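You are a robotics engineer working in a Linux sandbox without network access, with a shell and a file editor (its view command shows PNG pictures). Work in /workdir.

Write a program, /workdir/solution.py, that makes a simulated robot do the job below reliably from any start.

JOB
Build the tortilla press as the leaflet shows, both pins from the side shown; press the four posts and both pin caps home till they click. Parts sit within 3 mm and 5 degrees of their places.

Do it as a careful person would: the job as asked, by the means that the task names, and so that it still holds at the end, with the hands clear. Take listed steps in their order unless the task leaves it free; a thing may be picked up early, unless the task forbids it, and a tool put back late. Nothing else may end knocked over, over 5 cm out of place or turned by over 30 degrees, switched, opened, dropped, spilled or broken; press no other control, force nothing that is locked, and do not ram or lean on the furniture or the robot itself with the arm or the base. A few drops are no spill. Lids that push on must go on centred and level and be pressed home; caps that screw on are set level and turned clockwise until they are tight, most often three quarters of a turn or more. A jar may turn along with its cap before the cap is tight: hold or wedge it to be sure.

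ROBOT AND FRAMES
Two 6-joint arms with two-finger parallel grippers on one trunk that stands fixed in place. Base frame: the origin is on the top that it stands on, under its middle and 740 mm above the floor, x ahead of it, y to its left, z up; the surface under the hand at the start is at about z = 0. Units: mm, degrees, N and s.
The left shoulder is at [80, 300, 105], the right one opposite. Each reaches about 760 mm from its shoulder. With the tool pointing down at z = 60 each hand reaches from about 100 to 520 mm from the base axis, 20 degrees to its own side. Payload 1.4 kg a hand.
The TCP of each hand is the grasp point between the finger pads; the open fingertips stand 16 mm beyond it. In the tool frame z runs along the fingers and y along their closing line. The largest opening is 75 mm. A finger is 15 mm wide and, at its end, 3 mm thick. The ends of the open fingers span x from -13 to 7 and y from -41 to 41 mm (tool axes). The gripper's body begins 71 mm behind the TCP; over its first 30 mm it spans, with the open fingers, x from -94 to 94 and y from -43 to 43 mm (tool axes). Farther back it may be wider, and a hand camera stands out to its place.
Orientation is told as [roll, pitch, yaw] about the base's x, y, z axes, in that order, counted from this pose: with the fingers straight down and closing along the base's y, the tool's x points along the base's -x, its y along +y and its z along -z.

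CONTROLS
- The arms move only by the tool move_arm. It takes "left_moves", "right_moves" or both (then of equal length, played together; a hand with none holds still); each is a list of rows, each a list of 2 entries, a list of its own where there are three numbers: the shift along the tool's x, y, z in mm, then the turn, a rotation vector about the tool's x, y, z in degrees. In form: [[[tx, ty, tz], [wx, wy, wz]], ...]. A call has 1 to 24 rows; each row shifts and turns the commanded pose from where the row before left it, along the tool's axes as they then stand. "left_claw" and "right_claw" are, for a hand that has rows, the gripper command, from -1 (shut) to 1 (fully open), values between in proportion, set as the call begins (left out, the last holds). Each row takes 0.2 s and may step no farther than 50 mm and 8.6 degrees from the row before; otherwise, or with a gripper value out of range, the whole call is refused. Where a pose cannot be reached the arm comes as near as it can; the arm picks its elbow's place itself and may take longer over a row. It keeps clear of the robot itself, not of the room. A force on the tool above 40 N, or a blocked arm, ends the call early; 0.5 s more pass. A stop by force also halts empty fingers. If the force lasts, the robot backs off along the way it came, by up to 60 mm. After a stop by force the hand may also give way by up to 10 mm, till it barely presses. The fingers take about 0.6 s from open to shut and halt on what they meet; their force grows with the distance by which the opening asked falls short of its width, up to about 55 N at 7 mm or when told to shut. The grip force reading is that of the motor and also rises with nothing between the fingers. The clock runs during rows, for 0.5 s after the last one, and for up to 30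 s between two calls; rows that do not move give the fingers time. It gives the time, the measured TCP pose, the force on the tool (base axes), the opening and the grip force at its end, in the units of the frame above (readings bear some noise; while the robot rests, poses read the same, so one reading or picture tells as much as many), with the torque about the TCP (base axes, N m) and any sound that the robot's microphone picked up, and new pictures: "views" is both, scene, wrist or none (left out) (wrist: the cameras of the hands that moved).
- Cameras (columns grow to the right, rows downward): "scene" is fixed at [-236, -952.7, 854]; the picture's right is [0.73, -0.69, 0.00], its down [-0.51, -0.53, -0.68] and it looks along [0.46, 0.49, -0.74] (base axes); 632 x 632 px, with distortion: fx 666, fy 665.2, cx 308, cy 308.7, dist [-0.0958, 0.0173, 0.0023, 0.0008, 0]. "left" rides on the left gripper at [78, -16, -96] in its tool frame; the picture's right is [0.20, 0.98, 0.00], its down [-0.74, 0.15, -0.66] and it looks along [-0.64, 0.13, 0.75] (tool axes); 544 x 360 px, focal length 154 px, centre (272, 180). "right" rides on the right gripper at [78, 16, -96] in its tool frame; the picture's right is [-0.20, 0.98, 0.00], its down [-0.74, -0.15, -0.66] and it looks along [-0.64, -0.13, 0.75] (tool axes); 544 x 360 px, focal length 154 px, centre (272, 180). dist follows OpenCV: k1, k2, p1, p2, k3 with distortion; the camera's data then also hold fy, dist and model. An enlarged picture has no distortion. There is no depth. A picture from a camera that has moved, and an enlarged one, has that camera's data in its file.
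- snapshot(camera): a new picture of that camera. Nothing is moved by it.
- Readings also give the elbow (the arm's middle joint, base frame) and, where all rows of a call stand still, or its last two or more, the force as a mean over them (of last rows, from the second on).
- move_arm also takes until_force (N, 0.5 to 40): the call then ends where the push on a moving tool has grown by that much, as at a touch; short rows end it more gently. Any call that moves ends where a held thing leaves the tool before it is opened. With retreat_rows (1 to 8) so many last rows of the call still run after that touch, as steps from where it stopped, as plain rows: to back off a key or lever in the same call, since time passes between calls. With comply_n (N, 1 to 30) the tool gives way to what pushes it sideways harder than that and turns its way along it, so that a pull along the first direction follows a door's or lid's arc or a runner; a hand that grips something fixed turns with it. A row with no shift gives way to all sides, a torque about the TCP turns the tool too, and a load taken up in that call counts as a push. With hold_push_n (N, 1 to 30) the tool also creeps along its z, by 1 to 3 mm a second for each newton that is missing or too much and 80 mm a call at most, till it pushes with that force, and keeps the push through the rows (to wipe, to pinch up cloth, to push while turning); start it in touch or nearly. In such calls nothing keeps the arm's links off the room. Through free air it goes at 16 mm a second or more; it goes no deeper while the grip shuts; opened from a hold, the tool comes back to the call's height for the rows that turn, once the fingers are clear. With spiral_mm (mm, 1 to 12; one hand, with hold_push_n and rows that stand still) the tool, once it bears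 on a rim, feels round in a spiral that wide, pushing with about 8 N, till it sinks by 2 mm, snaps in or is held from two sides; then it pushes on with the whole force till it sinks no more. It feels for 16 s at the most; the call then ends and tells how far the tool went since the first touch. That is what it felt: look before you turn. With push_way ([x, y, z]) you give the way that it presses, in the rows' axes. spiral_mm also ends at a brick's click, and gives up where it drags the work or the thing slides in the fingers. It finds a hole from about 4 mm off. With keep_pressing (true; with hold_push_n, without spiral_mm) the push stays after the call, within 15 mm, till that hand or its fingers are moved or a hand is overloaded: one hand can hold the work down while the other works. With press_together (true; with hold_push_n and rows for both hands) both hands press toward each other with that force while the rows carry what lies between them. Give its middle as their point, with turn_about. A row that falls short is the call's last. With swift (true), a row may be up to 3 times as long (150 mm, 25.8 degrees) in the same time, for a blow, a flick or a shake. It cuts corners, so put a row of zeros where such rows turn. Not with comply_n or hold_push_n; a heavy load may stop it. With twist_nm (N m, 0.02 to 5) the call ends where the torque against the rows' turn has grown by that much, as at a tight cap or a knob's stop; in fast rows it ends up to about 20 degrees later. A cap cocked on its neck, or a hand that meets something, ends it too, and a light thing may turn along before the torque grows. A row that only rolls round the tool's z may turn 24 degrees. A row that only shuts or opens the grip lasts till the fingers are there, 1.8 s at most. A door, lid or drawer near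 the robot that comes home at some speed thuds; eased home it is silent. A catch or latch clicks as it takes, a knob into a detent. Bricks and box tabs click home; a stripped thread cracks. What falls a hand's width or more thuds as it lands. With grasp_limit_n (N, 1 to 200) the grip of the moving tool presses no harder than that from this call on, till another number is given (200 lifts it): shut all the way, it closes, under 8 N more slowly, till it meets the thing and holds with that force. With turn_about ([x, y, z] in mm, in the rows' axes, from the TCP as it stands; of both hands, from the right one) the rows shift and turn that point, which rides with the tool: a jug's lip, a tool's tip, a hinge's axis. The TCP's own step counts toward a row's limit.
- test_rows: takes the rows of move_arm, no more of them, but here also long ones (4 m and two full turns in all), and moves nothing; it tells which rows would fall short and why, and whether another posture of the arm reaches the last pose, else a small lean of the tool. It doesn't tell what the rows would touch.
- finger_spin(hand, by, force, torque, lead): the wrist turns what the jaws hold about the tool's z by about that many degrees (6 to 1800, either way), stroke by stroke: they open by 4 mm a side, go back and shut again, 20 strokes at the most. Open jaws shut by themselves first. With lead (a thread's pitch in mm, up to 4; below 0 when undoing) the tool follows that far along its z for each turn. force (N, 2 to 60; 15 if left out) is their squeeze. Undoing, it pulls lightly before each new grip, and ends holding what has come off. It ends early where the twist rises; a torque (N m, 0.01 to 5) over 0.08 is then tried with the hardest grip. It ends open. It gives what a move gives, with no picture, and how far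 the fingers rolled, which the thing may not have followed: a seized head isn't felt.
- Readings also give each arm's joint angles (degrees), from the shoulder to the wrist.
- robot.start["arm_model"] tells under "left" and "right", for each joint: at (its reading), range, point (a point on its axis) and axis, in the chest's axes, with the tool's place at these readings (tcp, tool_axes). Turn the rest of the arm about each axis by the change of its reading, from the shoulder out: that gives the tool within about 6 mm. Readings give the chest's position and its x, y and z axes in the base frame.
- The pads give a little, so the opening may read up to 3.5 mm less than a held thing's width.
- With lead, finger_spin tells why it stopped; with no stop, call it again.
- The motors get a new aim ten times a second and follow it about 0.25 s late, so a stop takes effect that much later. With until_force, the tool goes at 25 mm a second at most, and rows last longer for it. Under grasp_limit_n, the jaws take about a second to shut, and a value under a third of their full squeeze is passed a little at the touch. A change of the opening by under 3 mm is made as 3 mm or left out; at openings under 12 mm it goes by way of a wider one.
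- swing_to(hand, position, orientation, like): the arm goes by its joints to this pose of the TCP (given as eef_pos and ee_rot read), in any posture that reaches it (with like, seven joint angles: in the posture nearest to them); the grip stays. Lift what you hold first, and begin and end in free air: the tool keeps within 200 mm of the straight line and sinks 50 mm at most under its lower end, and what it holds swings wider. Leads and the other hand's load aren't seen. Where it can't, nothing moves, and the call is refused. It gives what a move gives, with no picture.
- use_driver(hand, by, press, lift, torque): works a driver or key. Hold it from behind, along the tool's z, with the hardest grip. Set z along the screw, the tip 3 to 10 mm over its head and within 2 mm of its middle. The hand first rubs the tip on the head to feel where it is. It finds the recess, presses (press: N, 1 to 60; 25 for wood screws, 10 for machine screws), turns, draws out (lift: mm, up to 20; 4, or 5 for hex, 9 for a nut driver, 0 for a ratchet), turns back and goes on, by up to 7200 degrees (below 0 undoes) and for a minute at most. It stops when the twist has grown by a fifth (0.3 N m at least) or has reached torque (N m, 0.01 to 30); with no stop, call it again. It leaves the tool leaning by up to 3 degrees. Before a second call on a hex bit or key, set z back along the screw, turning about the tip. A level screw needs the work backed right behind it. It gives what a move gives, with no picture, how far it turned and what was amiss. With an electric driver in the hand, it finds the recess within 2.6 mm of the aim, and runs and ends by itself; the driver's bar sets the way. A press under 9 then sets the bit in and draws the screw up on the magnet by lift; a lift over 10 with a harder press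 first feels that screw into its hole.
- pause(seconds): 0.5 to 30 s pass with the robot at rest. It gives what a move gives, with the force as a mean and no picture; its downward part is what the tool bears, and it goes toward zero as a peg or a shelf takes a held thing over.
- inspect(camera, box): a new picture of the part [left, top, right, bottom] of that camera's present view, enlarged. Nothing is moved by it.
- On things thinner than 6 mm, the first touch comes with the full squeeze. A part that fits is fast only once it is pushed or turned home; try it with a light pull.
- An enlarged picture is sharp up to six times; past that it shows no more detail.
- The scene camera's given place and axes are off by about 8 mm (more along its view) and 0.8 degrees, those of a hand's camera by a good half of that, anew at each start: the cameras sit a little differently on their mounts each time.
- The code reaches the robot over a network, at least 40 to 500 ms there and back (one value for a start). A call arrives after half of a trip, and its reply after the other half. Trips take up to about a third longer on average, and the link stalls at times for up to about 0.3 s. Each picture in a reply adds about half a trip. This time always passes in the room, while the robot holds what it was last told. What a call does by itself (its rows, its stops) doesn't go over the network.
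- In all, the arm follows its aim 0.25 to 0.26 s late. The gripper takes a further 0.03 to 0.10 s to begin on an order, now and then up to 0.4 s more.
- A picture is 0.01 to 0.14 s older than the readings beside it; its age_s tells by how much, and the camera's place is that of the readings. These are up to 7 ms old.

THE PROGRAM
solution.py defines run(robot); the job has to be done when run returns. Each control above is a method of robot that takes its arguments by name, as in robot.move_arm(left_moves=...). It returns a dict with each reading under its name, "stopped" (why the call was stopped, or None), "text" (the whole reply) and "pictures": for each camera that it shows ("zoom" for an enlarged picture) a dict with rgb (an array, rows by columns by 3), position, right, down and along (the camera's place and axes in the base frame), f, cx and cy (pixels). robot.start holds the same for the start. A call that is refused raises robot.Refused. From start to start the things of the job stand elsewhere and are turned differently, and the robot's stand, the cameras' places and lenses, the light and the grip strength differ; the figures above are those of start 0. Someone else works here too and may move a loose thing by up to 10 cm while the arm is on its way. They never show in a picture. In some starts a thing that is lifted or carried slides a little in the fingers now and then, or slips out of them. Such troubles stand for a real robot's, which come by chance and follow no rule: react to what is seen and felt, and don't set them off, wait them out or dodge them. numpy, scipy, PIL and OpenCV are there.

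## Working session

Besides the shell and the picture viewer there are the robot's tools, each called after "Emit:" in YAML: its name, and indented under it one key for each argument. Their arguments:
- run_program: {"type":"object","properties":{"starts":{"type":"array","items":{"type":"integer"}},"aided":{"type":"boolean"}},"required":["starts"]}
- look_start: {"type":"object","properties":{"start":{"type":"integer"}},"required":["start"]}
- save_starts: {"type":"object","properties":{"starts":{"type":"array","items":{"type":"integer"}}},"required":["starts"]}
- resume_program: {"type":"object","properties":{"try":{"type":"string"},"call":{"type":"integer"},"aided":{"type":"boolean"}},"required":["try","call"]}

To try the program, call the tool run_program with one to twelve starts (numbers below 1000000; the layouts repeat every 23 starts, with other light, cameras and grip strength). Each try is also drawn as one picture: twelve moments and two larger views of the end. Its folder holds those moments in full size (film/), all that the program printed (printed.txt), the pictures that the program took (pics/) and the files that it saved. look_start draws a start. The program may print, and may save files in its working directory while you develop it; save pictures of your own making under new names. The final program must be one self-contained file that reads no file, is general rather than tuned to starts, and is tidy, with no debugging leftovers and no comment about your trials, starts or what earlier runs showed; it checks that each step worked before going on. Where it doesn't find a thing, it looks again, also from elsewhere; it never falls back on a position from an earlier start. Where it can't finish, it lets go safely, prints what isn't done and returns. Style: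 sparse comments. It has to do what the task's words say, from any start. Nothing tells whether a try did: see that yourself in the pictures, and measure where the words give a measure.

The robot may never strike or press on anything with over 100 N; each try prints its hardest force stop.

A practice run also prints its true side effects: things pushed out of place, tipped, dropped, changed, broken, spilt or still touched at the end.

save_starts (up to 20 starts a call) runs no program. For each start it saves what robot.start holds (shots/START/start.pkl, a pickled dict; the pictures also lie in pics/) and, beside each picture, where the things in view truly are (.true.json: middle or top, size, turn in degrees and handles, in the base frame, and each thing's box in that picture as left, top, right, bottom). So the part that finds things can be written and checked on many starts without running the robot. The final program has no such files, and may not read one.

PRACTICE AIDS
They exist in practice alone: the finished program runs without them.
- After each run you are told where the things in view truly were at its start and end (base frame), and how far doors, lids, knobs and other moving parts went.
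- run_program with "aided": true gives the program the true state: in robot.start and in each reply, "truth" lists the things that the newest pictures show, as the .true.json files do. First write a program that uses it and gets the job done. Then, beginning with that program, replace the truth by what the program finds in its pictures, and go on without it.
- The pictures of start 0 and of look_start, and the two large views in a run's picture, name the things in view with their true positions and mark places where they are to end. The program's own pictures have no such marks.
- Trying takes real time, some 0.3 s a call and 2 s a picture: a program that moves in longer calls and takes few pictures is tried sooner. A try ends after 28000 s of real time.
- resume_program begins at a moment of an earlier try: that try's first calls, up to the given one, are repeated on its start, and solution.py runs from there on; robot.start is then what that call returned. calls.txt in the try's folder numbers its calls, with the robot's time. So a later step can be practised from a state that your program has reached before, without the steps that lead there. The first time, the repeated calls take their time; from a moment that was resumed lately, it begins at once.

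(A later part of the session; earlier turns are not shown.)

```bash
cd /workdir; cat src/e_arm.py src/f_cell.py
```

```text
class Trouble(Exception):
    """A step went wrong and may be tried again."""


class Arm:
    """Moves a hand in true poses; a filter learns from the pictures how these differ from the readings."""
    LASTING = [1.5, 1.5, 1.5, 2.5, 2.5, 2.5, 10, 10, 3, 0.25, 0.3, 0.7, 0.8]
    PASSING = np.array([0.3, 0.25, 0.3, 0.4, 0.4, 0.4])
    PLAY = np.array([0.12, 0.03, 0.04, 0.1, 0.1, 0.1])
    STIFFNESS = np.array([6, 6, 6, 0.26, 0.24, 0.24])
    LIMB_BALLS = 15

    def __init__(self, cell, side):
        start = cell.robot.start
        self.cell, self.side, self.sign = cell, side, 1 if side == "left" else -1
        self.chain = Chain(start["arm_model"][side], np.array(start["chest position"]))
        self.errors = np.zeros(19)
        self.doubt = np.diag(np.concatenate([self.LASTING, self.PASSING]) ** 2)
        self.hand, self.limbs = Thing(side + " hand"), Thing(side + " arm", T=np.eye(4))
        self.held = self.grip = self.first_grip = self.width = self.q = self.gap = None
        self.take_readings(start)
        self.aim = self.read
        self.mount = inv(self.read) @ camera_pose(cell.picture(side))
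        self.camera_y = -16 * self.sign

    def take_readings(self, reply):
        R = Rotation.from_euler("xyz", reply[self.side + "_ee_rot"], degrees=True).as_matrix() @ DOWN
        self.read = pose(R, reply[self.side + "_eef_pos"])
        self.force = np.array(reply[self.side + "_force"])
        q, gap = self.chain.joints(self.read), reply[self.side + "_finger_gap"]
        travel = 0 if self.q is None else np.linalg.norm(q - self.q)
        if travel > 0.25:
            keep = np.concatenate([np.ones(13), np.exp(-travel / 120 - (self.PLAY / self.PASSING) ** 2 / 2)])
            self.errors *= keep
            self.doubt *= np.outer(keep, keep)
            self.doubt[13:, 13:] += np.diag((1 - keep[13:] ** 2) * self.PASSING ** 2)
        if self.gap is None or abs(gap - self.gap) > 0.15:
            self.gap, self.hand.shape = gap, gripper_shape(max(gap, 0))
        self.q = q
        self.set_hand(self.true_pose(q, self.errors))

    def set_hand(self, T):
        self.hand.T = T
        if self.held:
            self.held.T = T @ self.grip

    def joint_errors(self, q, errors):
        lever = np.cumsum((np.sin(np.radians(np.cumsum(q[1:4]) - [0, self.chain.bend, 0])) * [2.6, 2.5, 1.3])[::-1])[::-1]
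        sideways = np.sin(np.radians(q[4])) * np.cos(np.radians(q[1:4].sum()))
        return errors[:6] + errors[13:] + np.concatenate([[0], errors[9:13] * [lever[0] - 3, lever[1] - 2, lever[2], sideways], [0]])

    def true_pose(self, q, errors):
        return shift(*errors[6:9]) @ self.chain.tool(q + self.joint_errors(q, errors))

    def joints_for(self, T):
        true = self.chain.joints(shift(*-self.errors[6:9]) @ T)
        return true - self.joint_errors(true - self.errors[:6], self.errors)

    def rough_joints(self, T):
        return self.chain.joints(shift(*-self.errors[6:9]) @ T) - self.errors[:6]

    def sensitivity(self):
        back = inv(self.true_pose(self.q, self.errors))
        return np.column_stack([10 * twist(back @ self.true_pose(self.q, self.errors + 0.1 * d)) for d in np.eye(19)])

    def spread(self):
        J = self.sensitivity()
        return np.linalg.cholesky(J @ self.doubt @ J.T + 1e-4 * np.eye(6))

    def loosen(self, times):
        self.doubt[13:, 13:] += np.diag((times * self.PASSING) ** 2)

    def learn(self):
        """Takes in the hand's pose as just fitted."""
        J, seen = self.sensitivity(), self.hand.T
        if self.held:
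            self.grip = inv(seen) @ self.held.T
            distance, angle = apart(inv(self.grip) @ Cell.PAD, inv(self.first_grip) @ Cell.PAD)
            if distance > 3.5 or angle > 4:
                self.first_grip = self.grip
        S = J @ self.doubt @ J.T + 1e-4 * np.eye(6)
        K = self.doubt @ J.T @ np.linalg.inv(S)
        for _ in range(2):
            self.errors = self.errors + K @ twist(inv(self.true_pose(self.q, self.errors)) @ seen)
        self.doubt = self.doubt - K @ (S - self.hand.covariance) @ K.T
        self.loosen(0.1)
        self.set_hand(self.true_pose(self.q, self.errors))

    def bones(self, q):
        """Shoulder, elbow, the knee of the forearm, wrist, and the wrist's last motor."""
        q = q + self.errors[:6]
        b, swing = self.chain.bones(q) + self.errors[6:9], rot(Z * q[0])
        return b[0], b[1], b[1] - 55 * (swing @ rot(Y * q[1:3].sum()))[:, 0], b[2], b[3] - 45 * (swing @ rot(Y * q[1:4].sum()))[:, 0]

    def balls(self, T, gap, q):
        """Gripper and limbs as balls in the room."""
        own, (shoulder, elbow, knee, wrist, motor) = gripper_balls(int(round(gap)), self.camera_y), self.bones(q)
        centres = np.vstack([apply(T, own[:, :3]), np.linspace(shoulder, elbow, 8)[1:], np.linspace(knee, wrist, 7), motor])
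        return centres, np.concatenate([own[:, 3], [42] * 6, [55, 52, 50], [45] * 5, [40]])

    def dress(self):
        shoulder, elbow, knee, wrist, motor = self.bones(self.q)
        s = self.limbs.shape = Shape().solid(beam(shoulder * (1, 1, 0), shoulder + 30 * Z, 54))
        for a, b, radius in ((shoulder, elbow, 46), (elbow, knee, 50), (knee, wrist, 46), (wrist, motor, 44)):
            s.solid(beam(a - 36 * unit(b - a), b + 36 * unit(b - a), radius))
        s.solid(apply(self.hand.T, beam((-20, 0, -108), (98, self.camera_y * 1.2, -96), 16)))

    def rows_to(self, aims):
        rows = []
        for T in aims:
            step = twist(inv(self.aim) @ T)
            rows.append([step[:3].tolist(), step[3:].tolist()])
            self.aim = T
        return rows

    def objection(self, path):
        """What the robot says to a way through these joint angles; nothing moves."""
        aim, rows = self.aim, self.rows_to([self.chain.tool(q) for q in path[::-1 - (len(path) - 1) // 24][::-1]])
        self.aim = aim
        return self.cell.robot.test_rows(**{self.side + "_moves": rows})["text"]

    def can_hold(self, T):
        return "no clear posture" not in self.objection([self.joints_for(T)])

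    def send(self, aims, gap=None, touching=False, **options):
        """Runs through poses given as they are read."""
        if gap is not None:
            options[self.side + "_claw"] = float(np.clip(gap / 37.5 - 1, -1, 1))
        for i in range(0, len(aims), 24):
            reply = self.cell.move(**{self.side + "_moves": self.rows_to(aims[i:i + 24])}, **options)
            if reply["stopped"] or "out of reach" in reply["text"]:
                break
        self.keep_track(reply, touching)
        return reply

    def keep_track(self, reply, touching):
        """The commanded pose is not told; in free air the readings scatter about it."""
        distance, angle = apart(self.aim, self.read)
        if reply["stopped"] or "out of reach" in reply["text"] or not touching and (distance > 3.5 or angle > 1.5):
            self.aim = self.read
        elif not touching:
            self.aim = between(self.aim, self.read, 0.2)

    def aim_for(self, T):
        q = self.joints_for(T)
        if self.chain.slack(q) < -3:
            raise Trouble(f"the {self.side} hand cannot reach its aim")
        return self.chain.tool(q)

    def pushing(self, T, point, force):
        """The aim that holds the soft joints in a pose while a point of the hand pushes with a force."""
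        q, point = self.joints_for(T), apply(inv(T), point)
        levers = np.array([apply(self.chain.tool(q + d) - self.chain.tool(q - d), point) for d in np.eye(6)]) / np.radians(2000)
        return self.chain.tool(q + levers @ force / self.STIFFNESS)

    def lines(self, poses, pace):
        return self.steps(map(self.aim_for, poses), pace)

    def steps(self, ends, pace):
        aims = [self.aim]
        for end in ends:
            start, (distance, angle) = aims[-1], apart(aims[-1], end)
            aims += [between(start, end, s) for s in eased(max(distance / pace, angle / 6))]
        return aims[1:]

    def glide(self, T, pace=16, **options):
        return self.send(self.lines([T], pace), **options)

    def lift(self, height):
        q = np.clip(self.joints_for(backed(self.hand.T, height)), Chain.LOW - 2, Chain.HIGH + 2)
        self.send(self.steps([self.chain.tool(q)], 14))

    def trace(self, poses, pace):
        return self.send(self.lines(poses, pace), touching=True)

    def arrive(self, T, back):
        """Always comes in from the same side, so that the lag of the joints repeats and is made up for."""
        around = 4 * unit(np.cross(Z, T[:3, 3] - self.chain.foot))
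        if self.send(self.lines([shift(*(back + around)) @ T, shift(*0.3 * back) @ T, T], 12))["stopped"]:
            raise Trouble(f"the {self.side} hand was stopped")
        self.aim = self.read

    def settle(self, T, pace=16, within=2.5):
        for _ in range(3):
            if self.glide(T, pace)["stopped"]:
                raise Trouble(f"the {self.side} hand was stopped")
            if apart(self.hand.T, T)[0] < within:
                return
        if apart(self.hand.T, T)[0] > 5:
            raise Trouble(f"the {self.side} hand does not get to its aim")

    def wiggle(self, end, sides, rows=18, period=6):
        """Goes to a pose given as it is read, circling by two sideways offsets that fade at the end."""
        k = np.arange(1, rows + 1)
        size, turn = np.minimum(1, np.minimum(k / 2, (rows - k) / 3)), 2 * np.pi * k / period
        offsets = np.outer(size * np.sin(turn), sides[0]) + np.outer(size * np.cos(turn), sides[1])
        return self.send([shift(*d) @ between(self.aim, end, s) for d, s in zip(offsets, k / rows)], touching=True)

    def follow(self, path, gap=None):
        path = [self.chain.joints(self.aim), *path[1:]]
        dense = np.vstack([np.linspace(a, b, 2 + int(np.abs(b - a).max() / 2)) for a, b in zip(path, path[1:])])
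        poses = [self.chain.tool(q) for q in dense]
        pace = 32 if self.held else 44
        effort = [max(*np.divide(apart(A, B), (pace, 7.8)), np.abs(b - a).max() / 12) for A, B, a, b in zip(poses, poses[1:], dense, dense[1:])]
        length = np.concatenate([[0], np.cumsum(np.add(effort, 1e-6))])
        at = length[-1] * eased(length[-1])
        return self.send([self.chain.tool(q) for q in np.column_stack([np.interp(at, length, j) for j in dense.T])], gap)

    def set_gap(self, gap):
        self.send([self.aim] * 2, gap, touching=True)


def backed(tool, height):
    """The tool's pose moved as straight up as it can be without its fingers closing in on what is between them."""
    return shift(*height * unit(Z - tool[:3, 1] * np.clip(tool[2, 1], -0.8, 0.8))) @ tool


def eased(length):
    """Fractions of a way that is so many full steps long, starting and ending gently."""
    n = 1
    while True:
        k = np.arange(n)
        steps = np.minimum(1, np.minimum(0.5 * (k + 1), 0.3 * (n - k)))
        if steps.sum() >= length:
            return np.cumsum(steps) / steps.sum()
        n += 1


def table_grid(step):
    x, y = np.meshgrid(np.arange(-60, 760, step), np.arange(-860, 860, step))
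    return np.column_stack([x.ravel(), y.ravel(), np.zeros(x.size)])


Match = namedtuple("Match", "merit agreed seen worst")


class Lost(Trouble):
    def __init__(self, thing):
        super().__init__(f"the {thing.name} is not seen where it was expected")
        self.thing = thing


class Part(Thing):
    """A thing that rests on the table or on its parent, with the doubt about its pose (room axes)."""
    STILL = np.array([1.5, 1.5, 0.2, 0.15, 0.15, 0.6])
    PUT = np.array([2.5, 2.5, 0.3, 0.5, 0.5, 3.0])

    def __init__(self, name, shape, T=None, parent=None):
        super().__init__(name, shape, T)
        self.parent, self.doubt, self.floor, self.built = parent, self.PUT, None, False

    def middle(self):
        C = self.shape.corners()
        return apply(self.T, (C.min(0) + C.max(0)) / 2)

    def corners(self):
        return apply(self.T, self.shape.corners())

    def level(self):
        if self.floor is not None:
            up = self.T[:3, np.abs(self.T[2, :3]).argmax()]
            up, c = up * np.sign(up[2]), self.middle()
            self.T = pose(rot(unit(np.cross(up, Z)) * np.degrees(np.arccos(min(up[2], 1)))), c) @ shift(*-c) @ self.T
        low = self.corners()[:, 2].min()
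        if self.floor is not None or low < 3:
            self.T = shift(0, 0, (self.floor or 0) - low) @ self.T


class Cell:
    """The robot, what it knows of the table, and how it looks and gets about."""
    IN_HAND = np.array([2.0, 0.4, 2.0, 1.2, 3.0, 1.0])
    PAD = shift(-0.5, 0, 9)

    def __init__(self, robot):
        self.robot, self.things, self.clicks = robot, [], 0
        self.pictures = dict(robot.start["pictures"])
        self.arms = [Arm(self, side) for side in ("left", "right")]
        self.scene = Thing("scene camera", T=camera_pose(self.picture("scene")))
        stand = Shape().solid(beam(0 * Z, 85 * Z, 54)).solid(beam((0, 0, 60), (-180, 0, 720), 27))
        for arm in self.arms:
            foot = arm.chain.foot * (1, 1, 0)
            stand.solid(foot + corners_of((-35, -104, 30), (34, 104, 58)))
        self.stand = Thing("stand", stand, np.eye(4))
        eye, along = self.scene.T[:3, 3], self.scene.T[:3, 2]
        grid, self.rests = table_grid(30), {}
        self.keep_in_sight(grid[(np.linalg.norm(grid - eye + along * eye[2] / along[2], axis=1) < 400) & (grid[:, 0] > 60)])

    def picture(self, camera):
        if camera not in self.pictures:
            self.pictures[camera] = self.robot.snapshot(camera=camera)["pictures"][camera]
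        return self.pictures[camera]

    def named(self, name):
        return [t for t in self.things if t.name == name]

    def other(self, arm):
        return self.arms[self.arms[0] is arm]

    def move(self, **call):
        reply = self.robot.move_arm(**call)
        for arm in self.arms:
            arm.take_readings(reply)
        return self.listen(reply)

    def push(self, pushes, force):
        """Each hand holds its pose and pushes at its point along its direction."""
        ends = {arm: (arm.aim, arm.pushing(T, point, force * way)) for arm, (T, point, way) in pushes.items()}
        shares = eased(max(apart(*pair)[0] for pair in ends.values()) / 6)
        reply = self.move(**{arm.side + "_moves": arm.rows_to([between(*pair, s) for s in shares]) for arm, pair in ends.items()})
        for arm in pushes:
            arm.keep_track(reply, True)
        return reply

    def press(self, pushes):
        """Pushes harder and harder, then lets off; true if something clicked."""
        clicks = self.clicks
        for force in range(2, 51, 4):
            reply = self.push(pushes, force)
            log('  press', force, *[(twist(inv(T) @ arm.hand.T).round(1), arm.force) for arm, (T, _, _) in pushes.items()])
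            if reply["stopped"] or self.clicks > clicks:
                break
        self.push(pushes, 0)
        return self.clicks > clicks

    def listen(self, reply):
< truncated lines 328-350 >
...])
        return self.listen(reply)["pictures"]["zoom"]

    def frame(self, eye, points, margin):
        """The box round some points in a camera's plain picture, that picture's size, and its pixels per mm."""
        p = self.picture(eye.side if eye else "scene")
        size = np.array(p["rgb"].shape[1::-1])
        C = apply(inv(eye.hand.T @ eye.mount if eye else self.scene.T), points)
        depth = np.maximum(C[:, 2:], 30)
        xy = C[:, :2] / depth
        xy = xy * (1 + p.get("dist", [0])[0] * np.minimum((xy ** 2).sum(1, keepdims=True), 1))
        lo, hi = (np.clip(p["f"] * v + (p["cx"], p["cy"]), 0, size) for v in ((xy - margin / depth).min(0), (xy + margin / depth).max(0)))
        return lo, hi, size, p["f"] / np.median(depth)

    def zoom(self, eye, points, margin=10):
        lo, hi, size, _ = self.frame(eye, points, margin)
        half = size / 2 * max(1 / 6, *((hi - lo) / size))
        middle = np.clip((lo + hi) / 2, half, size - half)
        return self.view(eye, self.enlarge(eye, [*(middle - half), *(middle + half)]))

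    def mosaic(self, eye, points, detail):
        """One picture of some points, put together from enlarged ones, with about so many pixels per mm."""
        lo, hi, size, plain = self.frame(eye, points, 0)
        counts = np.ceil((hi - lo + 1) / size * np.clip(0.9 * detail / plain, 1, 6)).astype(int)
        half = size / 2 * np.clip(1.06 * ((hi - lo) / counts / size).max(), 1 / 6, 1)
        middles = [np.clip(lo + (hi - lo) * (np.array(at) + 0.5) / counts, half, size - half) for at in np.ndindex(*counts)]
        tiles = [self.enlarge(eye, [*(middle - half), *(middle + half)]) for middle in middles]
        f = np.median([t["f"] for t in tiles])
        spans = np.array([(np.array([(0, 0), size]) - (t["cx"], t["cy"])) * f / t["f"] for t in tiles])
        origin = spans[:, 0].min(0)
        rgb = np.zeros((*np.int32(spans[:, 1].max(0) - origin)[::-1], 3), np.uint8)
        for t, span in zip(tiles, spans):
            scale = f / t["f"]
            warp = np.column_stack([scale * np.eye(2), span[0] - origin + (scale - 1) / 2])
            cv2.warpAffine(np.ascontiguousarray(t["rgb"]), warp, rgb.shape[1::-1], rgb, cv2.INTER_LINEAR, cv2.BORDER_TRANSPARENT)
        return self.view(eye, dict(rgb=rgb, f=f, cx=-origin[0], cy=-origin[1]))

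    def witness(self, eye, thing, focus, margin):
        """A further view with its camera fitted to the thing, or None if it shows too little of that."""
        view = self.zoom(eye, focus, margin)
        camera = view.carrier = Thing(T=view.carrier.T)
        spreads = [(shift(*thing.middle()), np.hypot(thing.doubt, (4, 4, 3, 0.4, 0.4, 0.7)))] + ([(eye.hand.T, eye.spread())] if eye else [])
        camera.T = thing.T @ inv(search([view], thing, spreads)) @ camera.T
        share, count = fit([(view, thing)], [camera], [Tie(None, camera, *spreads[0])])[0]
        return view if share > 0.65 and share * count > 40 else None

    def observe(self, arm, resting, focus, margin=10, witness=None, play=IN_HAND):
        """Refines the pose of a hand, of resting things, which lie on the first of them, and, given play, of what it holds."""
        views = [self.zoom(arm, focus, margin + 2 * np.linalg.norm(arm.spread()[:3]))] + [witness] * bool(witness)
        for thing in resting:
            thing.level()
        everything = self.things + [view.carrier for view in views]
        before, results = [t.T for t in everything], []
        for times in (1, 2.5, 5):
            results.append((self.match(arm, views, resting, times, play), [(t.T, t.covariance) for t in everything]))
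            for t, T in zip(everything, before):
                t.T = T
            if results[-1][0].agreed > 0.76:
                break
        match, state = max(results, key=lambda r: r[0].merit)
        if match.seen < 0.5:
            raise Lost(match.worst)
        for t, (T, covariance) in zip(everything, state):
            t.T, t.covariance = T, covariance
        arm.learn()
        for thing in resting:
            thing.doubt = np.minimum(thing.doubt, Part.STILL if thing.floor is not None else 1.5)

    def match(self, arm, views, resting, times, play):
        """Fits all poses with so many times the usual doubt; what strays far has to fit the better for it."""
        root, held, cameras = resting[0], [arm.held] * bool(arm.held and play.any()), [view.carrier for view in views]
        spreads = {t: (shift(*t.middle()), t.doubt * (times, times, 1, 1, 1, times)) for t in resting}
        ties = [Tie(None, root, *spreads[root]), Tie(None, arm.hand, arm.hand.T, arm.spread())]
        ties += [Tie(root, camera, spreads[root][0], (3, 3, 3, 0.5, 0.5, 0.5)) for camera in cameras[1:]]
        loose, in_hand = [Tie(root, t, *spreads[t]) for t in resting[1:]], times * play
        if held:
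            loose.append(Tie(arm.hand, Thing(T=arm.hand.T @ arm.first_grip), arm.hand.T @ self.PAD, in_hand))
            loose[-1].b = arm.held
        T = search(views[:1], root, [spreads[root], (arm.hand.T, arm.spread() * (0.8 + 0.4 * times))])
        arm.set_hand(root.T @ inv(T) @ arm.hand.T)
        was = root.T
        fit([(view, root) for view in views], [root] + cameras, ties)
        root.T, now = was, root.T
        self.carry(root, now)
        arm.set_hand(arm.hand.T)
        for thing in resting[1:]:
            self.carry(thing, search(views, thing, [(shift(*thing.middle()), spreads[thing][1])], 600))
        if held:
            arm.held.T = search(views, arm.held, [(arm.hand.T @ self.PAD, in_hand)], 900)
        things, was = resting + held, [t.T for t in resting]
        quality = fit([(view, thing) for view in views for thing in things], things + cameras, ties + loose, 4.0)
        for thing, T in zip(resting, was):
            thing.T, now = T, thing.T
            self.carry(thing, now, resting)
        if not held:
            arm.set_hand(arm.hand.T)
        shares, counts = np.reshape(quality, (len(views), len(things), 2)).T
        seen = (shares * np.minimum(1, shares * counts / 15)).max(1)
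        agreed = np.minimum(np.average(shares, 1, np.minimum(counts, 50) + 1e-6), seen)
        strain = sum(((times * tie.strain()) ** 2).sum() for tie in ties[:1] + loose)
        return Match(agreed.sum() - min(0.008 * strain, 0.25), agreed.min(), seen.min(), things[seen.argmin()])

    def gaps(self, centres, radii, ignore=()):
        """How far each ball is from the table and the things on it."""
        out = centres[:, 2] - radii
        for thing in self.things + [self.stand]:
            if thing not in ignore:
                P = apply(inv(thing.T), centres)
                for solid in thing.shape.solids:
                    if (((P - solid.centre) ** 2).sum(1) < (solid.radius + radii + 30) ** 2).any():
                        out = np.minimum(out, solid.distance(P) - radii)
        return out

    def drop(self, part):
        """How far a part can go straight down before it touches something."""
        P = apply(part.T, part.shape.edges[::10, :3])
        return next((d for d in range(0, 400, 2) if self.gaps(P - d * Z, np.zeros(len(P)), [part]).min() < 0), 0)

    def room(self, arm, T, gap, ignore=(), q=None):
        """The clearance of each ball of the arm as a multiple of what it should have."""
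        q = arm.rough_joints(T) if q is None else q
        centres, radii = arm.balls(T, gap, q)
        needed = np.minimum(1.3 + 0.07 * np.linalg.norm(centres - apply(T, self.PAD[:3, 3]), axis=1), 16)
        needed[:24] = 2.0
        gaps, (shoulder, elbow) = self.gaps(centres, radii, ignore), arm.bones(q)[:2]
        P, axis = centres[:-Arm.LIMB_BALLS] - shoulder, unit(elbow - shoulder)
        own = np.linalg.norm(P - np.outer(np.maximum(P @ axis, 0), axis), axis=1) - radii[:len(P)] - 40
        gaps[:len(P)] = np.minimum(gaps[:len(P)], own)
        return gaps / needed

    @staticmethod
    def spacing(a, b):
        return (np.linalg.norm(a[0][:, None] - b[0], axis=2) - a[1][:, None] - b[1]).min()

    def freedom(self, arm, q, gap):
        T, other = arm.true_pose(q, arm.errors), self.other(arm)
        free = self.room(arm, T, gap, [arm.held], q)
        free[:24] /= 5
        free = [free.min()]
        mine, theirs = arm.balls(T, gap, q), other.balls(other.hand.T, other.gap, other.q)
        if arm.held:
            P = np.vstack([arm.held.shape.edges[::14, :3], arm.held.shape.corners()])
            load = apply(T @ arm.grip, P), np.zeros(len(P))
            free.append(self.gaps(*load, [arm.held]).min() / 12)
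            mine = np.vstack([mine[0], load[0]]), np.concatenate([mine[1], load[1]])
        return min(*free, self.spacing(mine, theirs) / 30)

    def raised(self, arm, q, up, back):
        T = arm.chain.tool(q)
        out = (T[:3, 3] - arm.chain.foot) * (1, 1, 0)
        inward = unit(out) * min(back, max(np.linalg.norm(out) - 230, 0))
        return np.clip(arm.chain.joints(shift(*(up * Z - inward)) @ T), Chain.LOW + (1, 1, 12, 1, 1, 1), Chain.HIGH - 1)

    def route(self, arm, goal, gap):
        """A way by the joints that keeps clear of everything known, or None."""
        ends = [self.freedom(arm, q, gap) for q in (arm.q, goal)]
        best = (0.55, None)
        for up, back in ((0, 0), (30, 0), (65, 15), (60, 110), (110, 60), (120, 200), (190, 130), (200, 300)):
            path = [arm.q] + [self.raised(arm, q, up, back) for q in (arm.q, goal) if up] + [goal]
            Q = np.vstack([np.linspace(a, b, 2 + int(np.abs((b - a) * (1, 1, 1, 0.5, 0.5, 0.4)).max() / 2.5))[1:] for a, b in zip(path, path[1:])])
            least = 9
            for q in Q[:-1]:
                wanted = min(1.5, *(max(0.8 * e, 0.05) + np.abs(q - p).max() / 25 for e, p in zip(ends, (arm.q, goal))))
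                least = min(least, (self.freedom(arm, q, gap) - min(0, *ends)) / wanted)
                if least < best[0]:
                    break
            if least > best[0] and "would meet" not in arm.objection(Q):
                best = least, path
            if best[0] >= 1:
                break
        return best[1]

    def rise(self, arm):
        """Lifts an empty hand till its fingers could shut on nothing."""
        height = max(range(0, 71, 10), key=lambda h: min(self.freedom(arm, arm.rough_joints(backed(arm.hand.T, h)), 0), 1))
        if height:
            arm.lift(height)

    def travel(self, arm, goal, gap=None):
        """Goes to a pose or to joint angles."""
        goal = arm.joints_for(goal) if goal.ndim == 2 else goal
        if arm.chain.slack(goal) < -3:
            raise Trouble(f"the {arm.side} hand cannot reach its aim")
        if gap is not None and gap < arm.gap - 2:
            self.rise(arm)
        widest = max(arm.gap, gap or 0)
        path = self.route(arm, goal, widest)
        if path is None:
            raise Trouble(f"the {arm.side} hand finds no free way")
        if arm.follow(path, gap)["stopped"] or apart(arm.read, arm.chain.tool(goal))[0] > 25:
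            raise Trouble(f"the {arm.side} hand was stopped on its way")

    def park(self, arm):
        """Sends an arm to wait; the other one goes first if it bars the way."""
        if np.abs(self.rests[arm] - arm.q).max() > 5:
            try:
                self.travel(arm, self.rests[arm])
            except Trouble:
                for mover in (self.other(arm), arm):
                    self.travel(mover, self.rests[mover])

    def keep_in_sight(self, points):
        """Chooses for each arm a place to wait where it hides few of the points from the scene camera."""
        eye = self.scene.T[:3, 3]
        rays = (points - eye) / np.linalg.norm(points - eye, axis=1, keepdims=True)

        def cost(arm, q):
            centres, radii = arm.balls(arm.chain.tool(q), 75, q)
            hidden = ((centres - eye) ** 2).sum(1) - (rays @ (centres - eye).T) ** 2 < (radii + 10) ** 2
            return hidden.any(1).mean() + abs(q[0]) / 1500 + q[1] / 800

        for arm in self.arms:
            choices = [np.array([swing * arm.sign, *bends, 0, 0.0]) for swing in range(55, 131, 15) for bends in ((-18, 105, 70), (0, 88, 69))]
            self.rests[arm] = min(choices, key=lambda q: cost(arm, q))

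    def overlook(self, target, distance, ways=(-Z,), arms=None, showing=None):
        """Brings one of the hands' cameras to look at a point, as nearly as it can in one of the ways; it may have to show a thing's points."""
        sight = pose(rot(-Y * 14))
        leaning = [unit(way + lean * side) for way in ways for lean in (0.02, 0.3, 0.6, 1.0) for side in spokes(way, 8)]
        poses = np.array([pose(np.column_stack([x, np.cross(z, x), z]), target - far * distance * z) @ inv(sight)
                          for far in (1, 0.8) for z in leaning for x in spokes(z, 12)])
        choices = []
        for arm in arms or self.arms:
            q = arm.rough_joints(poses @ shift(*-arm.mount[:3, 3]))
            slack, probe = arm.chain.slack(q), self.view(arm, self.picture(arm.side))
            probe.screens = [(t, margin) for t, margin in probe.screens if t is not arm.hand]
            cost = 6 * (1 - (poses[:, :3, :3] @ sight[:3, 2] @ np.transpose(ways)).max(1)) + np.abs(q - arm.q).max(1) / 400
            cost += np.maximum(15 - slack, 0) / 30 + 1 - np.linalg.norm(poses[:, :3, 3] - target, axis=1) / distance
            choices += [(c, arm, joints, probe) for c, joints in zip(cost[slack > 3], q[slack > 3])]
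        for _, arm, q, probe in sorted(choices, key=lambda c: c[0])[:150 * len(ways)]:
            probe.carrier = Thing(T=arm.true_pose(q, arm.errors))
            if probe.carrier.T[2, 3] > 125 and (not showing or probe.shows(*showing).mean() > 0.85):
                if self.freedom(arm, q, arm.gap) > 2 and self.route(arm, q, arm.gap):
                    self.travel(arm, q)
                    return arm
        return None

    def find_fingers(self, arm):
        """Finds where the hand's camera truly sits from the outline of the fingers."""
        camera, sights = Thing(T=np.eye(4)), []
        for gap, half in ((75, 84), (24, 57)):
            if abs(arm.gap - gap) > 3:
                arm.set_gap(gap)
            p = self.picture(arm.side)
            box = [p["cx"] - half, p["cy"] - half / 1.5, p["cx"] + half, p["cy"] + half / 1.5]
            fingers = gripper_shape(arm.gap)
            fingers.solids = []
            sights.append((View(self.enlarge(arm, box), camera, arm.mount), Thing("fingers", fingers, np.eye(4))))
        spread = (arm.mount, np.array([4.5, 4.5, 8, 0.4, 0.4, 0.4]))
        tie, results = Tie(None, camera, *spread), []
        for view, fingers in sights:
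            camera.T = np.eye(4)
            camera.T = inv(search([view], fingers, [spread], 3000))
            results.append((min(share for share, _ in fit(sights, [camera], [tie], 8.0)), camera.T))
        share, T = max(results, key=lambda r: r[0])
        if share > 0.7:
            arm.mount = T @ arm.mount
        return share > 0.7
```

```bash
cd /workdir; sed -n 92,125p src/f_cell.py; cat src/h_plan.py src/j_run.py
```

```text
            reply = self.push(pushes, force)
            log('  press', force, *[(twist(inv(T) @ arm.hand.T).round(1), arm.force) for arm, (T, _, _) in pushes.items()])
            if reply["stopped"] or self.clicks > clicks:
                break
        self.push(pushes, 0)
        return self.clicks > clicks

    def listen(self, reply):
        self.clicks += any("heard" in line and ("snap" in line or "click" in line) for line in reply["text"].lower().splitlines())
        return reply

    def carry(self, thing, T, but=()):
        """Gives a thing a new pose and takes along what lies on it."""
        change, thing.T = T @ inv(thing.T), T
        for t in self.things:
            if t.parent is thing and t not in but:
                self.carry(t, change @ t.T, but)

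    def screens(self, eye):
        for arm in self.arms:
            arm.dress()
        out = [(self.stand, 3)] + [(t, 0.7) for t in self.things]
        out += [(arm.hand, 0.9 if arm is eye else 3) for arm in self.arms]
        return out + [(arm.limbs, 3) for arm in self.arms if arm is not eye]

    def view(self, eye, picture):
        """eye is an arm, or None for the scene camera."""
        return View(picture, eye.hand if eye else self.scene, eye.mount if eye else np.eye(4), self.screens(eye))

    def enlarge(self, eye, box):
        reply = self.robot.inspect(camera=eye.side if eye else "scene", box=[int(v) for v in box])
        return self.listen(reply)["pictures"]["zoom"]

    def frame(self, eye, points, margin):


Grasp = namedtuple("Grasp", "T width opening cost")
Transfer = namedtuple("Transfer", "arm grasp source target")


def grasp(point, closing, approach, width, cost=0.0, spare=13):
    """The tool's pose on a part, with the pads' middle at the point."""
    y, z = unit(closing), unit(approach)
    return Grasp(pose(np.column_stack([np.cross(y, z), y, z]), point) @ inv(Cell.PAD), width, min(width + spare, 75), cost)


def post_grasps(width, height):
    out = []
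    for flip in (-1, 1):
        for closing, face, across, depth in ((X, Y, width, 8), (Y, X, 16, width / 2)):
            for angle in np.arange(-180, 180, 7.5):
                back = np.cos(np.radians(angle)) * Z + np.sin(np.radians(angle)) * face
                aside = face * np.clip(2 * back @ face, -1, 1) * max(11.3 - depth, 0)
                out.append(grasp(aside + (height - 11) * Z, flip * closing, -back, across, 0.3 * (across == 16)))
                if 35 < abs(angle) < 145:
                    out.append(grasp(aside + height / 2 * Z, flip * closing, -back, across))
                if abs(abs(angle) - 90) < 20 or abs(angle) > 130:
                    out += [grasp(aside + z * Z, flip * closing, -back, across, 1.5, 7) for z in (9, height - 8)]
        if height < 66:
            out += [grasp(3.3 * side * Y + height / 2 * Z, flip * Z, -side * Y + lean * X, height, 1.0, 11)
                    for side in (-1, 1) for lean in (-0.3, 0, 0.3)]
    return out


def bar_grasps(middle, z, offsets):
    return [grasp((middle + dx, 0, z), flip * Y, rot(Y * tilt) @ -Z, 30, (dx / 25) ** 2, 16)
            for flip in (-1, 1) for tilt in range(-45, 46, 5) for dx in offsets]


def fitting(shape, grasps):
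    """The grasps in which the open gripper keeps off the part itself."""
    def clear(g):
        balls = gripper_balls(int(g.opening), 0)
        return min((s.distance(apply(g.T, balls[:, :3])) - balls[:, 3]).min() for s in shape.solids) > 4

    return [g for g in grasps if clear(g)]


def pin_grasps():
    return [grasp((0, -2.5, 2.2), flip * X, rot(X * tilt) @ -Z, 18, spare=11) for flip in (-1, 1) for tilt in range(-55, 56, 5)]


def cap_grasps():
    out = []
    for flip in (-1, 1):
        out += [grasp((0, 3, 2.2), flip * X, rot(X * tilt) @ -Z, 18, spare=11) for tilt in range(-55, 56, 5)]
        out += [grasp((0, 4.5, 3.5), flip * X, rot(X * tilt) @ -Z, 18, 0.5, 11) for tilt in range(-65, -39, 5)]
        out += [grasp((0, -4.5, 3.5), flip * X, rot(X * tilt) @ -Z, 18, 0.5, 11) for tilt in range(40, 66, 5)]
        out += [grasp(4.2 * Z, flip * Y, rot(Y * tilt) @ -Z, 18, abs(tilt) / 40, 11) for tilt in (-20, 0, 20)]
    return out


def head_pushes():
    """Poses of the shut fingers in which their tips bear on the back of a pin's head."""
    tip, knee = (np.array([(x, side * y, z) for x in xs for side in (-1, 1)]) for xs, y, z in (((6, -6.5), 3, 16), ((6.5, -31), 7.2, -11.5)))
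    out = []
    for yaw in range(0, 360, 15):
        for lean in range(10, 56, 8):
            R = rot(X * lean) @ rot(Z * yaw) @ DOWN
            ahead = (tip @ R[1]).max()
            if (knee @ R[1]).max() < ahead + 2:
                centre = R @ (0, 0, 16)
                out.append(Grasp(pose(R, (-centre[0], -8 - ahead, -2.5 - centre[2])), 0, 0, 0.0))
    return out


def spun(T, angles):
    """Poses of a round part that differ only by a turn about its axis."""
    y = T[:3, 1]
    x = unit(np.cross(y, Z)) if abs(y[2]) < 0.9 else T[:3, 0]
    return [pose(np.column_stack([x, y, np.cross(x, y)]), T[:3, 3]) @ pose(rot(Y * a)) for a in angles]


class Station:
    """Equivalent poses of a part, the way in and the push beyond (room offsets), and a price on tool poses."""

    def __init__(self, poses, ways=((0, 0, 40),), push=(0, 0, 0), cost=0.0, price=None, on=None):
        self.poses, self.ways, self.push, self.cost, self.price, self.on = np.array(poses), ways, push, cost, price, on
        self.helper, self.opening = [], 75


def tilt_of(tools):
    return np.degrees(np.arccos(np.clip(-tools[..., 2, 2], -1, 1)))


class Planner:
    """Finds the cheapest series of up to four pick-and-place transfers; clearances are checked as needed."""
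    EXTREMES = np.array([(78, 0, -96, 18), (-92, 30, -45, 0), (-92, -30, -45, 0), (-44, 0, -180, 40)], float)
    TRANSFER = 7.0

    def __init__(self, cell, part, grasps, stations, failed=()):
        self.cell, self.part, self.grasps, self.stations, self.failed = cell, part, grasps, stations, failed
        self.frames = np.array([g.T for g in grasps])
        self.costs = [np.hstack([self.posture_costs(arm, s) for arm in cell.arms]) for s in stations]
        self.checked = set()

    def posture_costs(self, arm, station):
        tools = station.poses[:, None] @ self.frames
        cost = (tilt_of(tools) / 45) ** 2 + station.cost
        for way in [station.push, *station.ways]:
            q = arm.rough_joints(shift(*way) @ tools)
            slack = arm.chain.slack(q)
            extra = (np.maximum(13 - slack, 0) / 6) ** 2 + (np.maximum(75 - q[..., 2], 0) / 30) ** 2
            cost = cost + np.where(slack < 2, np.inf, extra) / (1 + len(station.ways))
        for T in [T for culprit, T in self.failed if culprit is arm]:
            near = np.linalg.norm(tools[..., :3, 3] - T[:3, 3], axis=-1) < 30
            cost = cost + 2.5 * (near & ((tools[..., :3, :3] * T[:3, :3]).sum((-1, -2)) > 2.96))
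        low = (tools[..., 2, :3] @ self.EXTREMES[:, :3].T + tools[..., 2, 3:] - self.EXTREMES[:, 3]).min(-1)
        return np.where((low < 6) | (tilt_of(tools) > 68), np.inf, cost + (station.price(arm, tools) if station.price else 0))

    def check(self, s, k):
        """Adds the cost of tight clearance to a choice; true if that had been done already."""
        v = self.costs[s][:, k].argmin()
        if (s, v, k) in self.checked:
            return True
        self.checked.add((s, v, k))
        station, arm, g = self.stations[s], self.cell.arms[k // len(self.grasps)], self.grasps[k % len(self.grasps)]
        tool = station.poses[v] @ g.T
        opening = min(g.opening, station.opening)
        states = [(w, opening) for w in (0 * Z, *station.ways, np.array(station.ways[0]) / 2)] + [(0 * Z, g.width)]
        room = np.min([self.cell.room(arm, shift(*w) @ tool, gap, [self.part]) for w, gap in states], 0)
        other, own = self.cell.other(arm), arm.balls(tool, opening, arm.rough_joints(tool))
        company = [other.balls(other.true_pose(q, other.errors), 40, q) for q in (self.cell.rests[other], *station.helper)]
        tips, rest = room[:24].min(), min(room[24:].min(), *(self.cell.spacing(own, balls) / 24 for balls in company))
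        cost = 6 * max(1.0 - tips, 0) ** 2 + 4 * max(1.5 - rest, 0) ** 2 + 20 * (min(tips, rest) < 0.5)
        cramped = min(np.linalg.norm(tool[:2, 3] - solid.centre[:2]) for solid in self.cell.stand.shape.solids) < 220
        self.costs[s][v, k] += cost if min(tips, rest) > 0.1 and (not cramped or arm.can_hold(tool)) else np.inf
        return False

    def solve(self):
        """Station 0 is where the part is and the last one where it has to go."""
        own = np.tile([g.cost + self.TRANSFER for g in self.grasps], 2)
        C = np.array([c.min(0) for c in self.costs])
        for _ in range(6000):
            at, layers = np.where(np.arange(len(C)) == 0, 0, np.inf), []
            for _ in range(4):
                taking = at[:-1, None] + C[:-1]
                putting = taking.min(0) + own + C
                at = putting.min(1)
                layers.append((at[-1], taking, putting))
            depth = int(np.argmin([layer[0] for layer in layers]))
            self.total = layers[depth][0]
            if not np.isfinite(self.total):
                break
            steps, target = [], len(C) - 1
            for _, taking, putting in layers[depth::-1]:
                k = putting[target].argmin()
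                steps.insert(0, (taking[:, k].argmin(), k, target))
                target = steps[0][0]
            touched = [(s, k) for a, k, b in steps for s in (a, b)]
            if all([self.check(s, k) for s, k in touched]):
                n = len(self.grasps)
                return [Transfer(self.cell.arms[k // n], self.grasps[k % n], self.chosen(a, k), self.chosen(b, k)) for a, k, b in steps]
            for s, k in touched:
                C[s, k] = self.costs[s][:, k].min()
        raise Trouble(f"no hand can bring the {self.part.name} to its place")

    def chosen(self, s, k):
        return self.stations[s], self.stations[s].poses[self.costs[s][:, k].argmin()]


def run(robot):
    builder = Builder(Cell(robot))
    steps = builder.steps()
    while steps and builder.attempt(*steps[0][1:]):
        steps.pop(0)
    builder.attempt(builder.withdraw, recovering=False)
    print("Not done: " + ", ".join(step[0] for step in steps) + "." if steps else "The press is built.")
```

```bash
cd /workdir; sed -n 1,280p src/i_job.py
```

```text
ROUND, SPINS = ("pin", "cap"), range(-45, 46, 15)


class Missing(Trouble):
    """A part was not found in a whole search."""


class Builder:
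    def __init__(self, cell):
        self.cell, self.survey = cell, Survey(cell)
        self.base = next(t for t in self.survey.missing if t.name == "base")
        self.failed, self.aimed, self.taken, self.pins = [], None, None, {}

    def find(self, name):
        """The nearest loose part of that name; it is looked for if none is known."""
        for again in (True, False):
            parts = [t for t in self.cell.named(name) if not t.built]
            if parts and self.base in self.cell.things:
                return min(parts, key=lambda t: np.linalg.norm(t.middle() - self.base.middle()))
            if again:
                self.survey.run(("base", name))
        raise Missing(f"the {'base' if parts else name} cannot be found")

    def bar(self, name):
        return next((t for t in self.cell.named(name) if t.built), None) or self.find(name)

    @staticmethod
    def holds(arm):
        return arm.width - 5 < arm.gap < arm.width + 3

    def check_grip(self, arm):
        if not self.holds(arm):
            raise Lost(arm.held)

    def prepare(self):
        for arm in self.cell.arms:
            found = self.cell.find_fingers(arm)
            self.cell.park(arm)
            if not found:
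                self.cell.find_fingers(arm)
        self.survey.run(PARTS, thorough=True)
        self.find("base")

    def withdraw(self):
        """Empties the hands and takes them out of the way."""
        for arm in self.cell.arms:
            arm.aim, part = arm.read, arm.held
            if part and part.built:
                self.let_go(arm, self.taken[1], self.base, None)
            elif part:
                self.put_back(arm)
                arm.held = None
                self.survey.forget(part)
            if arm.hand.T[2, 3] < 150:
                arm.lift(45)
        for arm in self.cell.arms:
            self.cell.park(arm)

    def put_back(self, arm):
        """Returns a part to where it was taken from, or else sets it down below the hand, as long as it is held."""
        tool, opening = self.taken
        if arm.gap > 5:
            arm.lift(55)
        if arm.gap > 5:
            try:
                self.cell.park(self.cell.other(arm))
                self.cell.travel(arm, backed(tool, 40))
            except Trouble:
                tool = shift(0, 0, -self.cell.drop(arm.held)) @ arm.hand.T
        for height, pace in ((10, 12), (0, 4)):
            if arm.gap > 5:
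                arm.glide(backed(tool, height), pace, touching=not height)
        if arm.gap > 5:
            self.let_go(arm, opening, None, None)

    def recover(self, trouble):
        """Gives up what is no longer certain, and looks for it anew."""
        self.failed += [self.aimed] * bool(self.aimed)
        self.aimed = None
        self.withdraw()
        if isinstance(trouble, Lost):
            thing = trouble.thing
            thing.built &= thing.name not in BARS or BARS[thing.name].x in self.pins
            self.survey.forget(self.base if thing.built else thing)
        if isinstance(trouble, Missing):
            for thing in [t for t in self.cell.things if not t.built and t.name not in ("base", "leaflet")]:
                self.survey.forget(thing)
        self.survey.run()
        self.find("base")

    def pick(self, part, step, lift):
        """Takes a part, unless a close look shows that the plan does not suit it."""
        cell, arm, g, planned = self.cell, step.arm, step.grasp, part.T
        on_part = inv(part.T) @ step.source[1] @ g.T
        resting = [part.parent, part] if part.parent else [part]
        self.aimed = arm, part.T @ on_part
        cell.park(cell.other(arm))
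        cell.travel(arm, backed(part.T @ on_part, 40), g.opening)
        for height in (22, 22, None):
            aimed = inv(arm.hand.T) @ part.T
            cell.observe(arm, resting, part.corners(), 45 if part.parent else 14)
            distance, angle = apart(planned @ on_part, part.T @ on_part)
            if distance > 12 or angle > 12 or not arm.can_hold(part.T @ on_part):
                return False
            distance, angle = apart(aimed @ on_part, inv(arm.hand.T) @ part.T @ on_part)
            if distance < 4 and angle < 3 or height is None:
                break
            arm.settle(backed(part.T @ on_part, height))
        arm.settle(backed(part.T @ on_part, 18))
        arm.settle(part.T @ on_part, 8, 2)
        arm.set_gap(0)
        self.taken = arm.hand.T, g.opening
        slip = (inv(arm.hand.T) @ part.T @ on_part)[:3, 3]
        arm.held, arm.width = part, g.width
        arm.grip = arm.first_grip = shift(slip[0], 0, slip[2]) @ inv(g.T)
        part.parent = part.floor = None
        self.check_grip(arm)
        if lift:
            arm.lift(lift)
            arm.loosen(2 * (part.name in BARS))
            self.check_grip(arm)
        return True

    def let_go(self, arm, opening, parent, floor):
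        part, arm.held = arm.held, None
        part.parent, part.floor, part.doubt = parent, floor, Part.PUT
        arm.set_gap(opening)
        arm.lift(40)
        part.level()

    def put_down(self, part, step):
        cell, arm, (station, target) = self.cell, step.arm, step.target
        floor, was = apply(target, part.shape.corners())[:, 2].min(), self.base.T
        cell.travel(arm, shift(0, 0, 40) @ target @ inv(arm.grip))
        for height in (8, None):
            self.check_grip(arm)
            if station.on:
                cell.observe(arm, [self.base], np.vstack([part.corners(), apply(target, part.shape.corners())]), 45)
                target, was = self.base.T @ inv(was) @ target, self.base.T
            if height:
                arm.settle(shift(0, 0, height) @ target @ inv(arm.grip), 12)
        arm.glide(shift(0, 0, -0.8) @ target @ inv(arm.grip), 3, touching=True)
        self.let_go(arm, step.grasp.opening, station.on, floor)

    def vacant(self, part, poses, margin):
        """Which of the poses leave room all round the part, on whatever it would lie."""
        P = np.vstack([part.shape.corners(), part.shape.edges[::25, :3]]) @ poses[:, :3, :3].transpose(0, 2, 1) + poses[:, None, :3, 3]
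        floor, room = P[..., 2].min(), np.full(P.shape[:2], np.inf)
        P[..., 2] = floor + 5
        for thing in [t for t in self.cell.things if t is not part] + [self.cell.stand]:
            for solid in thing.shape.solids:
                if apply(thing.T, solid.corners)[:, 2].max() > floor + 3:
                    room = np.minimum(room, solid.distance(apply(inv(thing.T), P)))
        return room.min(1) > margin

    def post_stations(self, post):
        width, height, _ = POSTS[post.name]
        standing = [flat(x, y, yaw, DECK) for x, y in ((-25, -55), (-25, 0), (-25, 55), (25, -55), (25, 55)) for yaw in range(0, 180, 20)]
        lying = [flat(0, y, yaw, DECK + z) @ pose(rot(turn)) @ shift(0, 0, -height / 2) for y in (-50, 0, 50)
                 for z, turn, step in ((8, 90 * X, 20), (width / 2, 90 * Y, 30)) for yaw in range(0, 360, step)]
        poses = self.base.T @ np.array(standing + lying)
        return [Station([T, T @ HALF_TURN], on=self.base) for T in poses[self.vacant(post, poses, 10)]]

    def table_stations(self, part):
        """Free places among the known things where a large part can be laid down, turned."""
        known = ConvexHull(np.vstack([t.corners()[:, :2] for t in self.cell.things])).equations
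        grid, out = table_grid(15), []
        grid = grid[((grid[:, :2] @ known[:, :2].T + known[:, 2]).max(1) < -40) & (np.linalg.norm(grid - part.T[:3, 3], axis=1) < 260)]
        for yaw in range(0, 360, 30):
            poses = np.array([flat(x, y, yaw) for x, y, _ in sorted(grid, key=lambda p: np.linalg.norm(p - part.T[:3, 3]))])
            for margin in (18, 8):
                poses_left = poses[self.vacant(part, poses, margin)]
                while len(poses_left):
                    T = poses_left[0]
                    out.append(Station([T], cost=apart(T, part.T)[0] / 150 + (margin < 18)))
                    poses_left = poses_left[np.linalg.norm(poses_left[:, :3, 3] - T[:3, 3], axis=1) > 70]
        return out

    def plan(self, part, grasps, stations):
        """The fingers turn a round part freely about its axis, and they right a post that lies askew."""
        poses = spun(part.T, SPINS) if part.name in ROUND else [part.T]
        if part.name in POSTS and part.floor is None:
            poses = [part.T @ pose(rot(Z * turn)) for turn in range(-20, 21, 10)]
        return Planner(self.cell, part, grasps, [Station(poses), *stations], self.failed).solve()

    def look_closely(self, part):
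        arm = self.cell.overlook(part.middle(), 280)
        if arm:
            part.doubt = np.maximum(part.doubt, Part.PUT)
            self.cell.observe(arm, [part.parent, part] if part.parent else [part], part.corners(), 45)

    def fetch(self, part, grasps, stations, goal, lift=38):
        """Takes up a part, if need be by way of other places, till a hand holds it as its goal needs."""
        for _ in range(9):
            try:
                step, *later = self.plan(part, grasps, [*(stations(part) if lift else []), goal])
            except Trouble:
                self.look_closely(part)
                raise
            if self.pick(part, step, lift):
                self.aimed = step.arm, step.target[1] @ step.grasp.T
                if not later:
                    return step
                self.put_down(part, step)
        raise Trouble(f"the {part.name} cannot be taken in the right way")

    def miss(self, part, seat, point=(0, 0, 0)):
        """How far a point of the part is from where it is in the seat, in the axes of the base."""
        return apply(inv(self.base.T) @ part.T, point) - apply(seat, point)

    def fit_post(self, name, side):
        cell, base, (width, height, x) = self.cell, self.base, POSTS[name]
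        post = self.find(name)
        seat = shift(x, side * POST_Y, DECK - SOCKET_DEPTH)
        step = self.fetch(post, post_grasps(width, height), self.post_stations, Station(
            [base.T @ seat, base.T @ seat @ HALF_TURN], [(0, 0, 45)], price=lambda arm, tools: (tilt_of(tools) / 9) ** 2))
        arm = step.arm
        if step.target[1][:3, 0] @ base.T[:3, 0] < 0:
            seat = seat @ HALF_TURN

        def above(z):
            return base.T @ shift(0, 0, z) @ seat @ inv(arm.grip)

        def off_centre():
            return np.abs(self.miss(post, seat)[:2]).max()

        def look():
            cell.observe(arm, [base], apply(base.T @ seat, [(0, 0, 15), (0, 0, 60)]), 70)

        cell.travel(arm, above(45))
        self.check_grip(arm)
        look()
        for _ in range(14):
            for _ in range(3):
                arm.arrive(above(SOCKET_DEPTH + 4), 12 * Z)
                if off_centre() < 1.2:
                    break
            self.check_grip(arm)
            look()
            if off_centre() < 1.3:
                arm.glide(above(6), 4, touching=True)
                if self.miss(post, seat)[2] < SOCKET_DEPTH - 4.5:
                    break
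                look()
        else:
            raise Trouble(f"the {name} does not find its socket")
        if not cell.press({arm: (above(0), apply(base.T @ seat, 0 * Z), -Z)}):
            raise Trouble(f"the {name} does not click")
        self.let_go(arm, step.grasp.opening, base, None)
        cell.things.remove(post)
        base.shape = base.shape.joined(post.shape, seat)

    def look_at_press(self, arm, *parts):
        cell, base = self.cell, self.base
        focus = np.vstack([t.corners() for t in (base, *parts, arm.held) if t])
        cell.observe(arm, [base, *parts], base.corners(), 10, cell.witness(None, base, focus, 10))

    def crookedness(self, part):
        """How far the hole of the lid or lever is off along the press, and its free end across."""
        bar = BARS[part.name]
        return np.array([self.miss(part, bar.seat, bar.x * X)[0], self.miss(part, bar.seat, -bar.x * X)[1]])

    def roll_in(self, arm, part):
        """Brings a bar between its posts, rolled, so that one lower edge goes in first and guides the other."""
        base, bar = self.base, BARS[part.name]

        def edge(side):
            return np.array([88 * np.sign(bar.x), -15 * side, bar.z - 12 - bar.seat[2, 3]])

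        def poised(aside, height, roll=12):
            return shift(0, aside * side, 27 + height) @ bar.seat @ about(edge(side), bar.pitch * Y) @ about(edge(side), roll * side * X)

        def tool(T):
            return base.T @ T @ inv(arm.grip)

        def look(T):
            self.check_grip(arm)
            self.look_at_press(arm)
```

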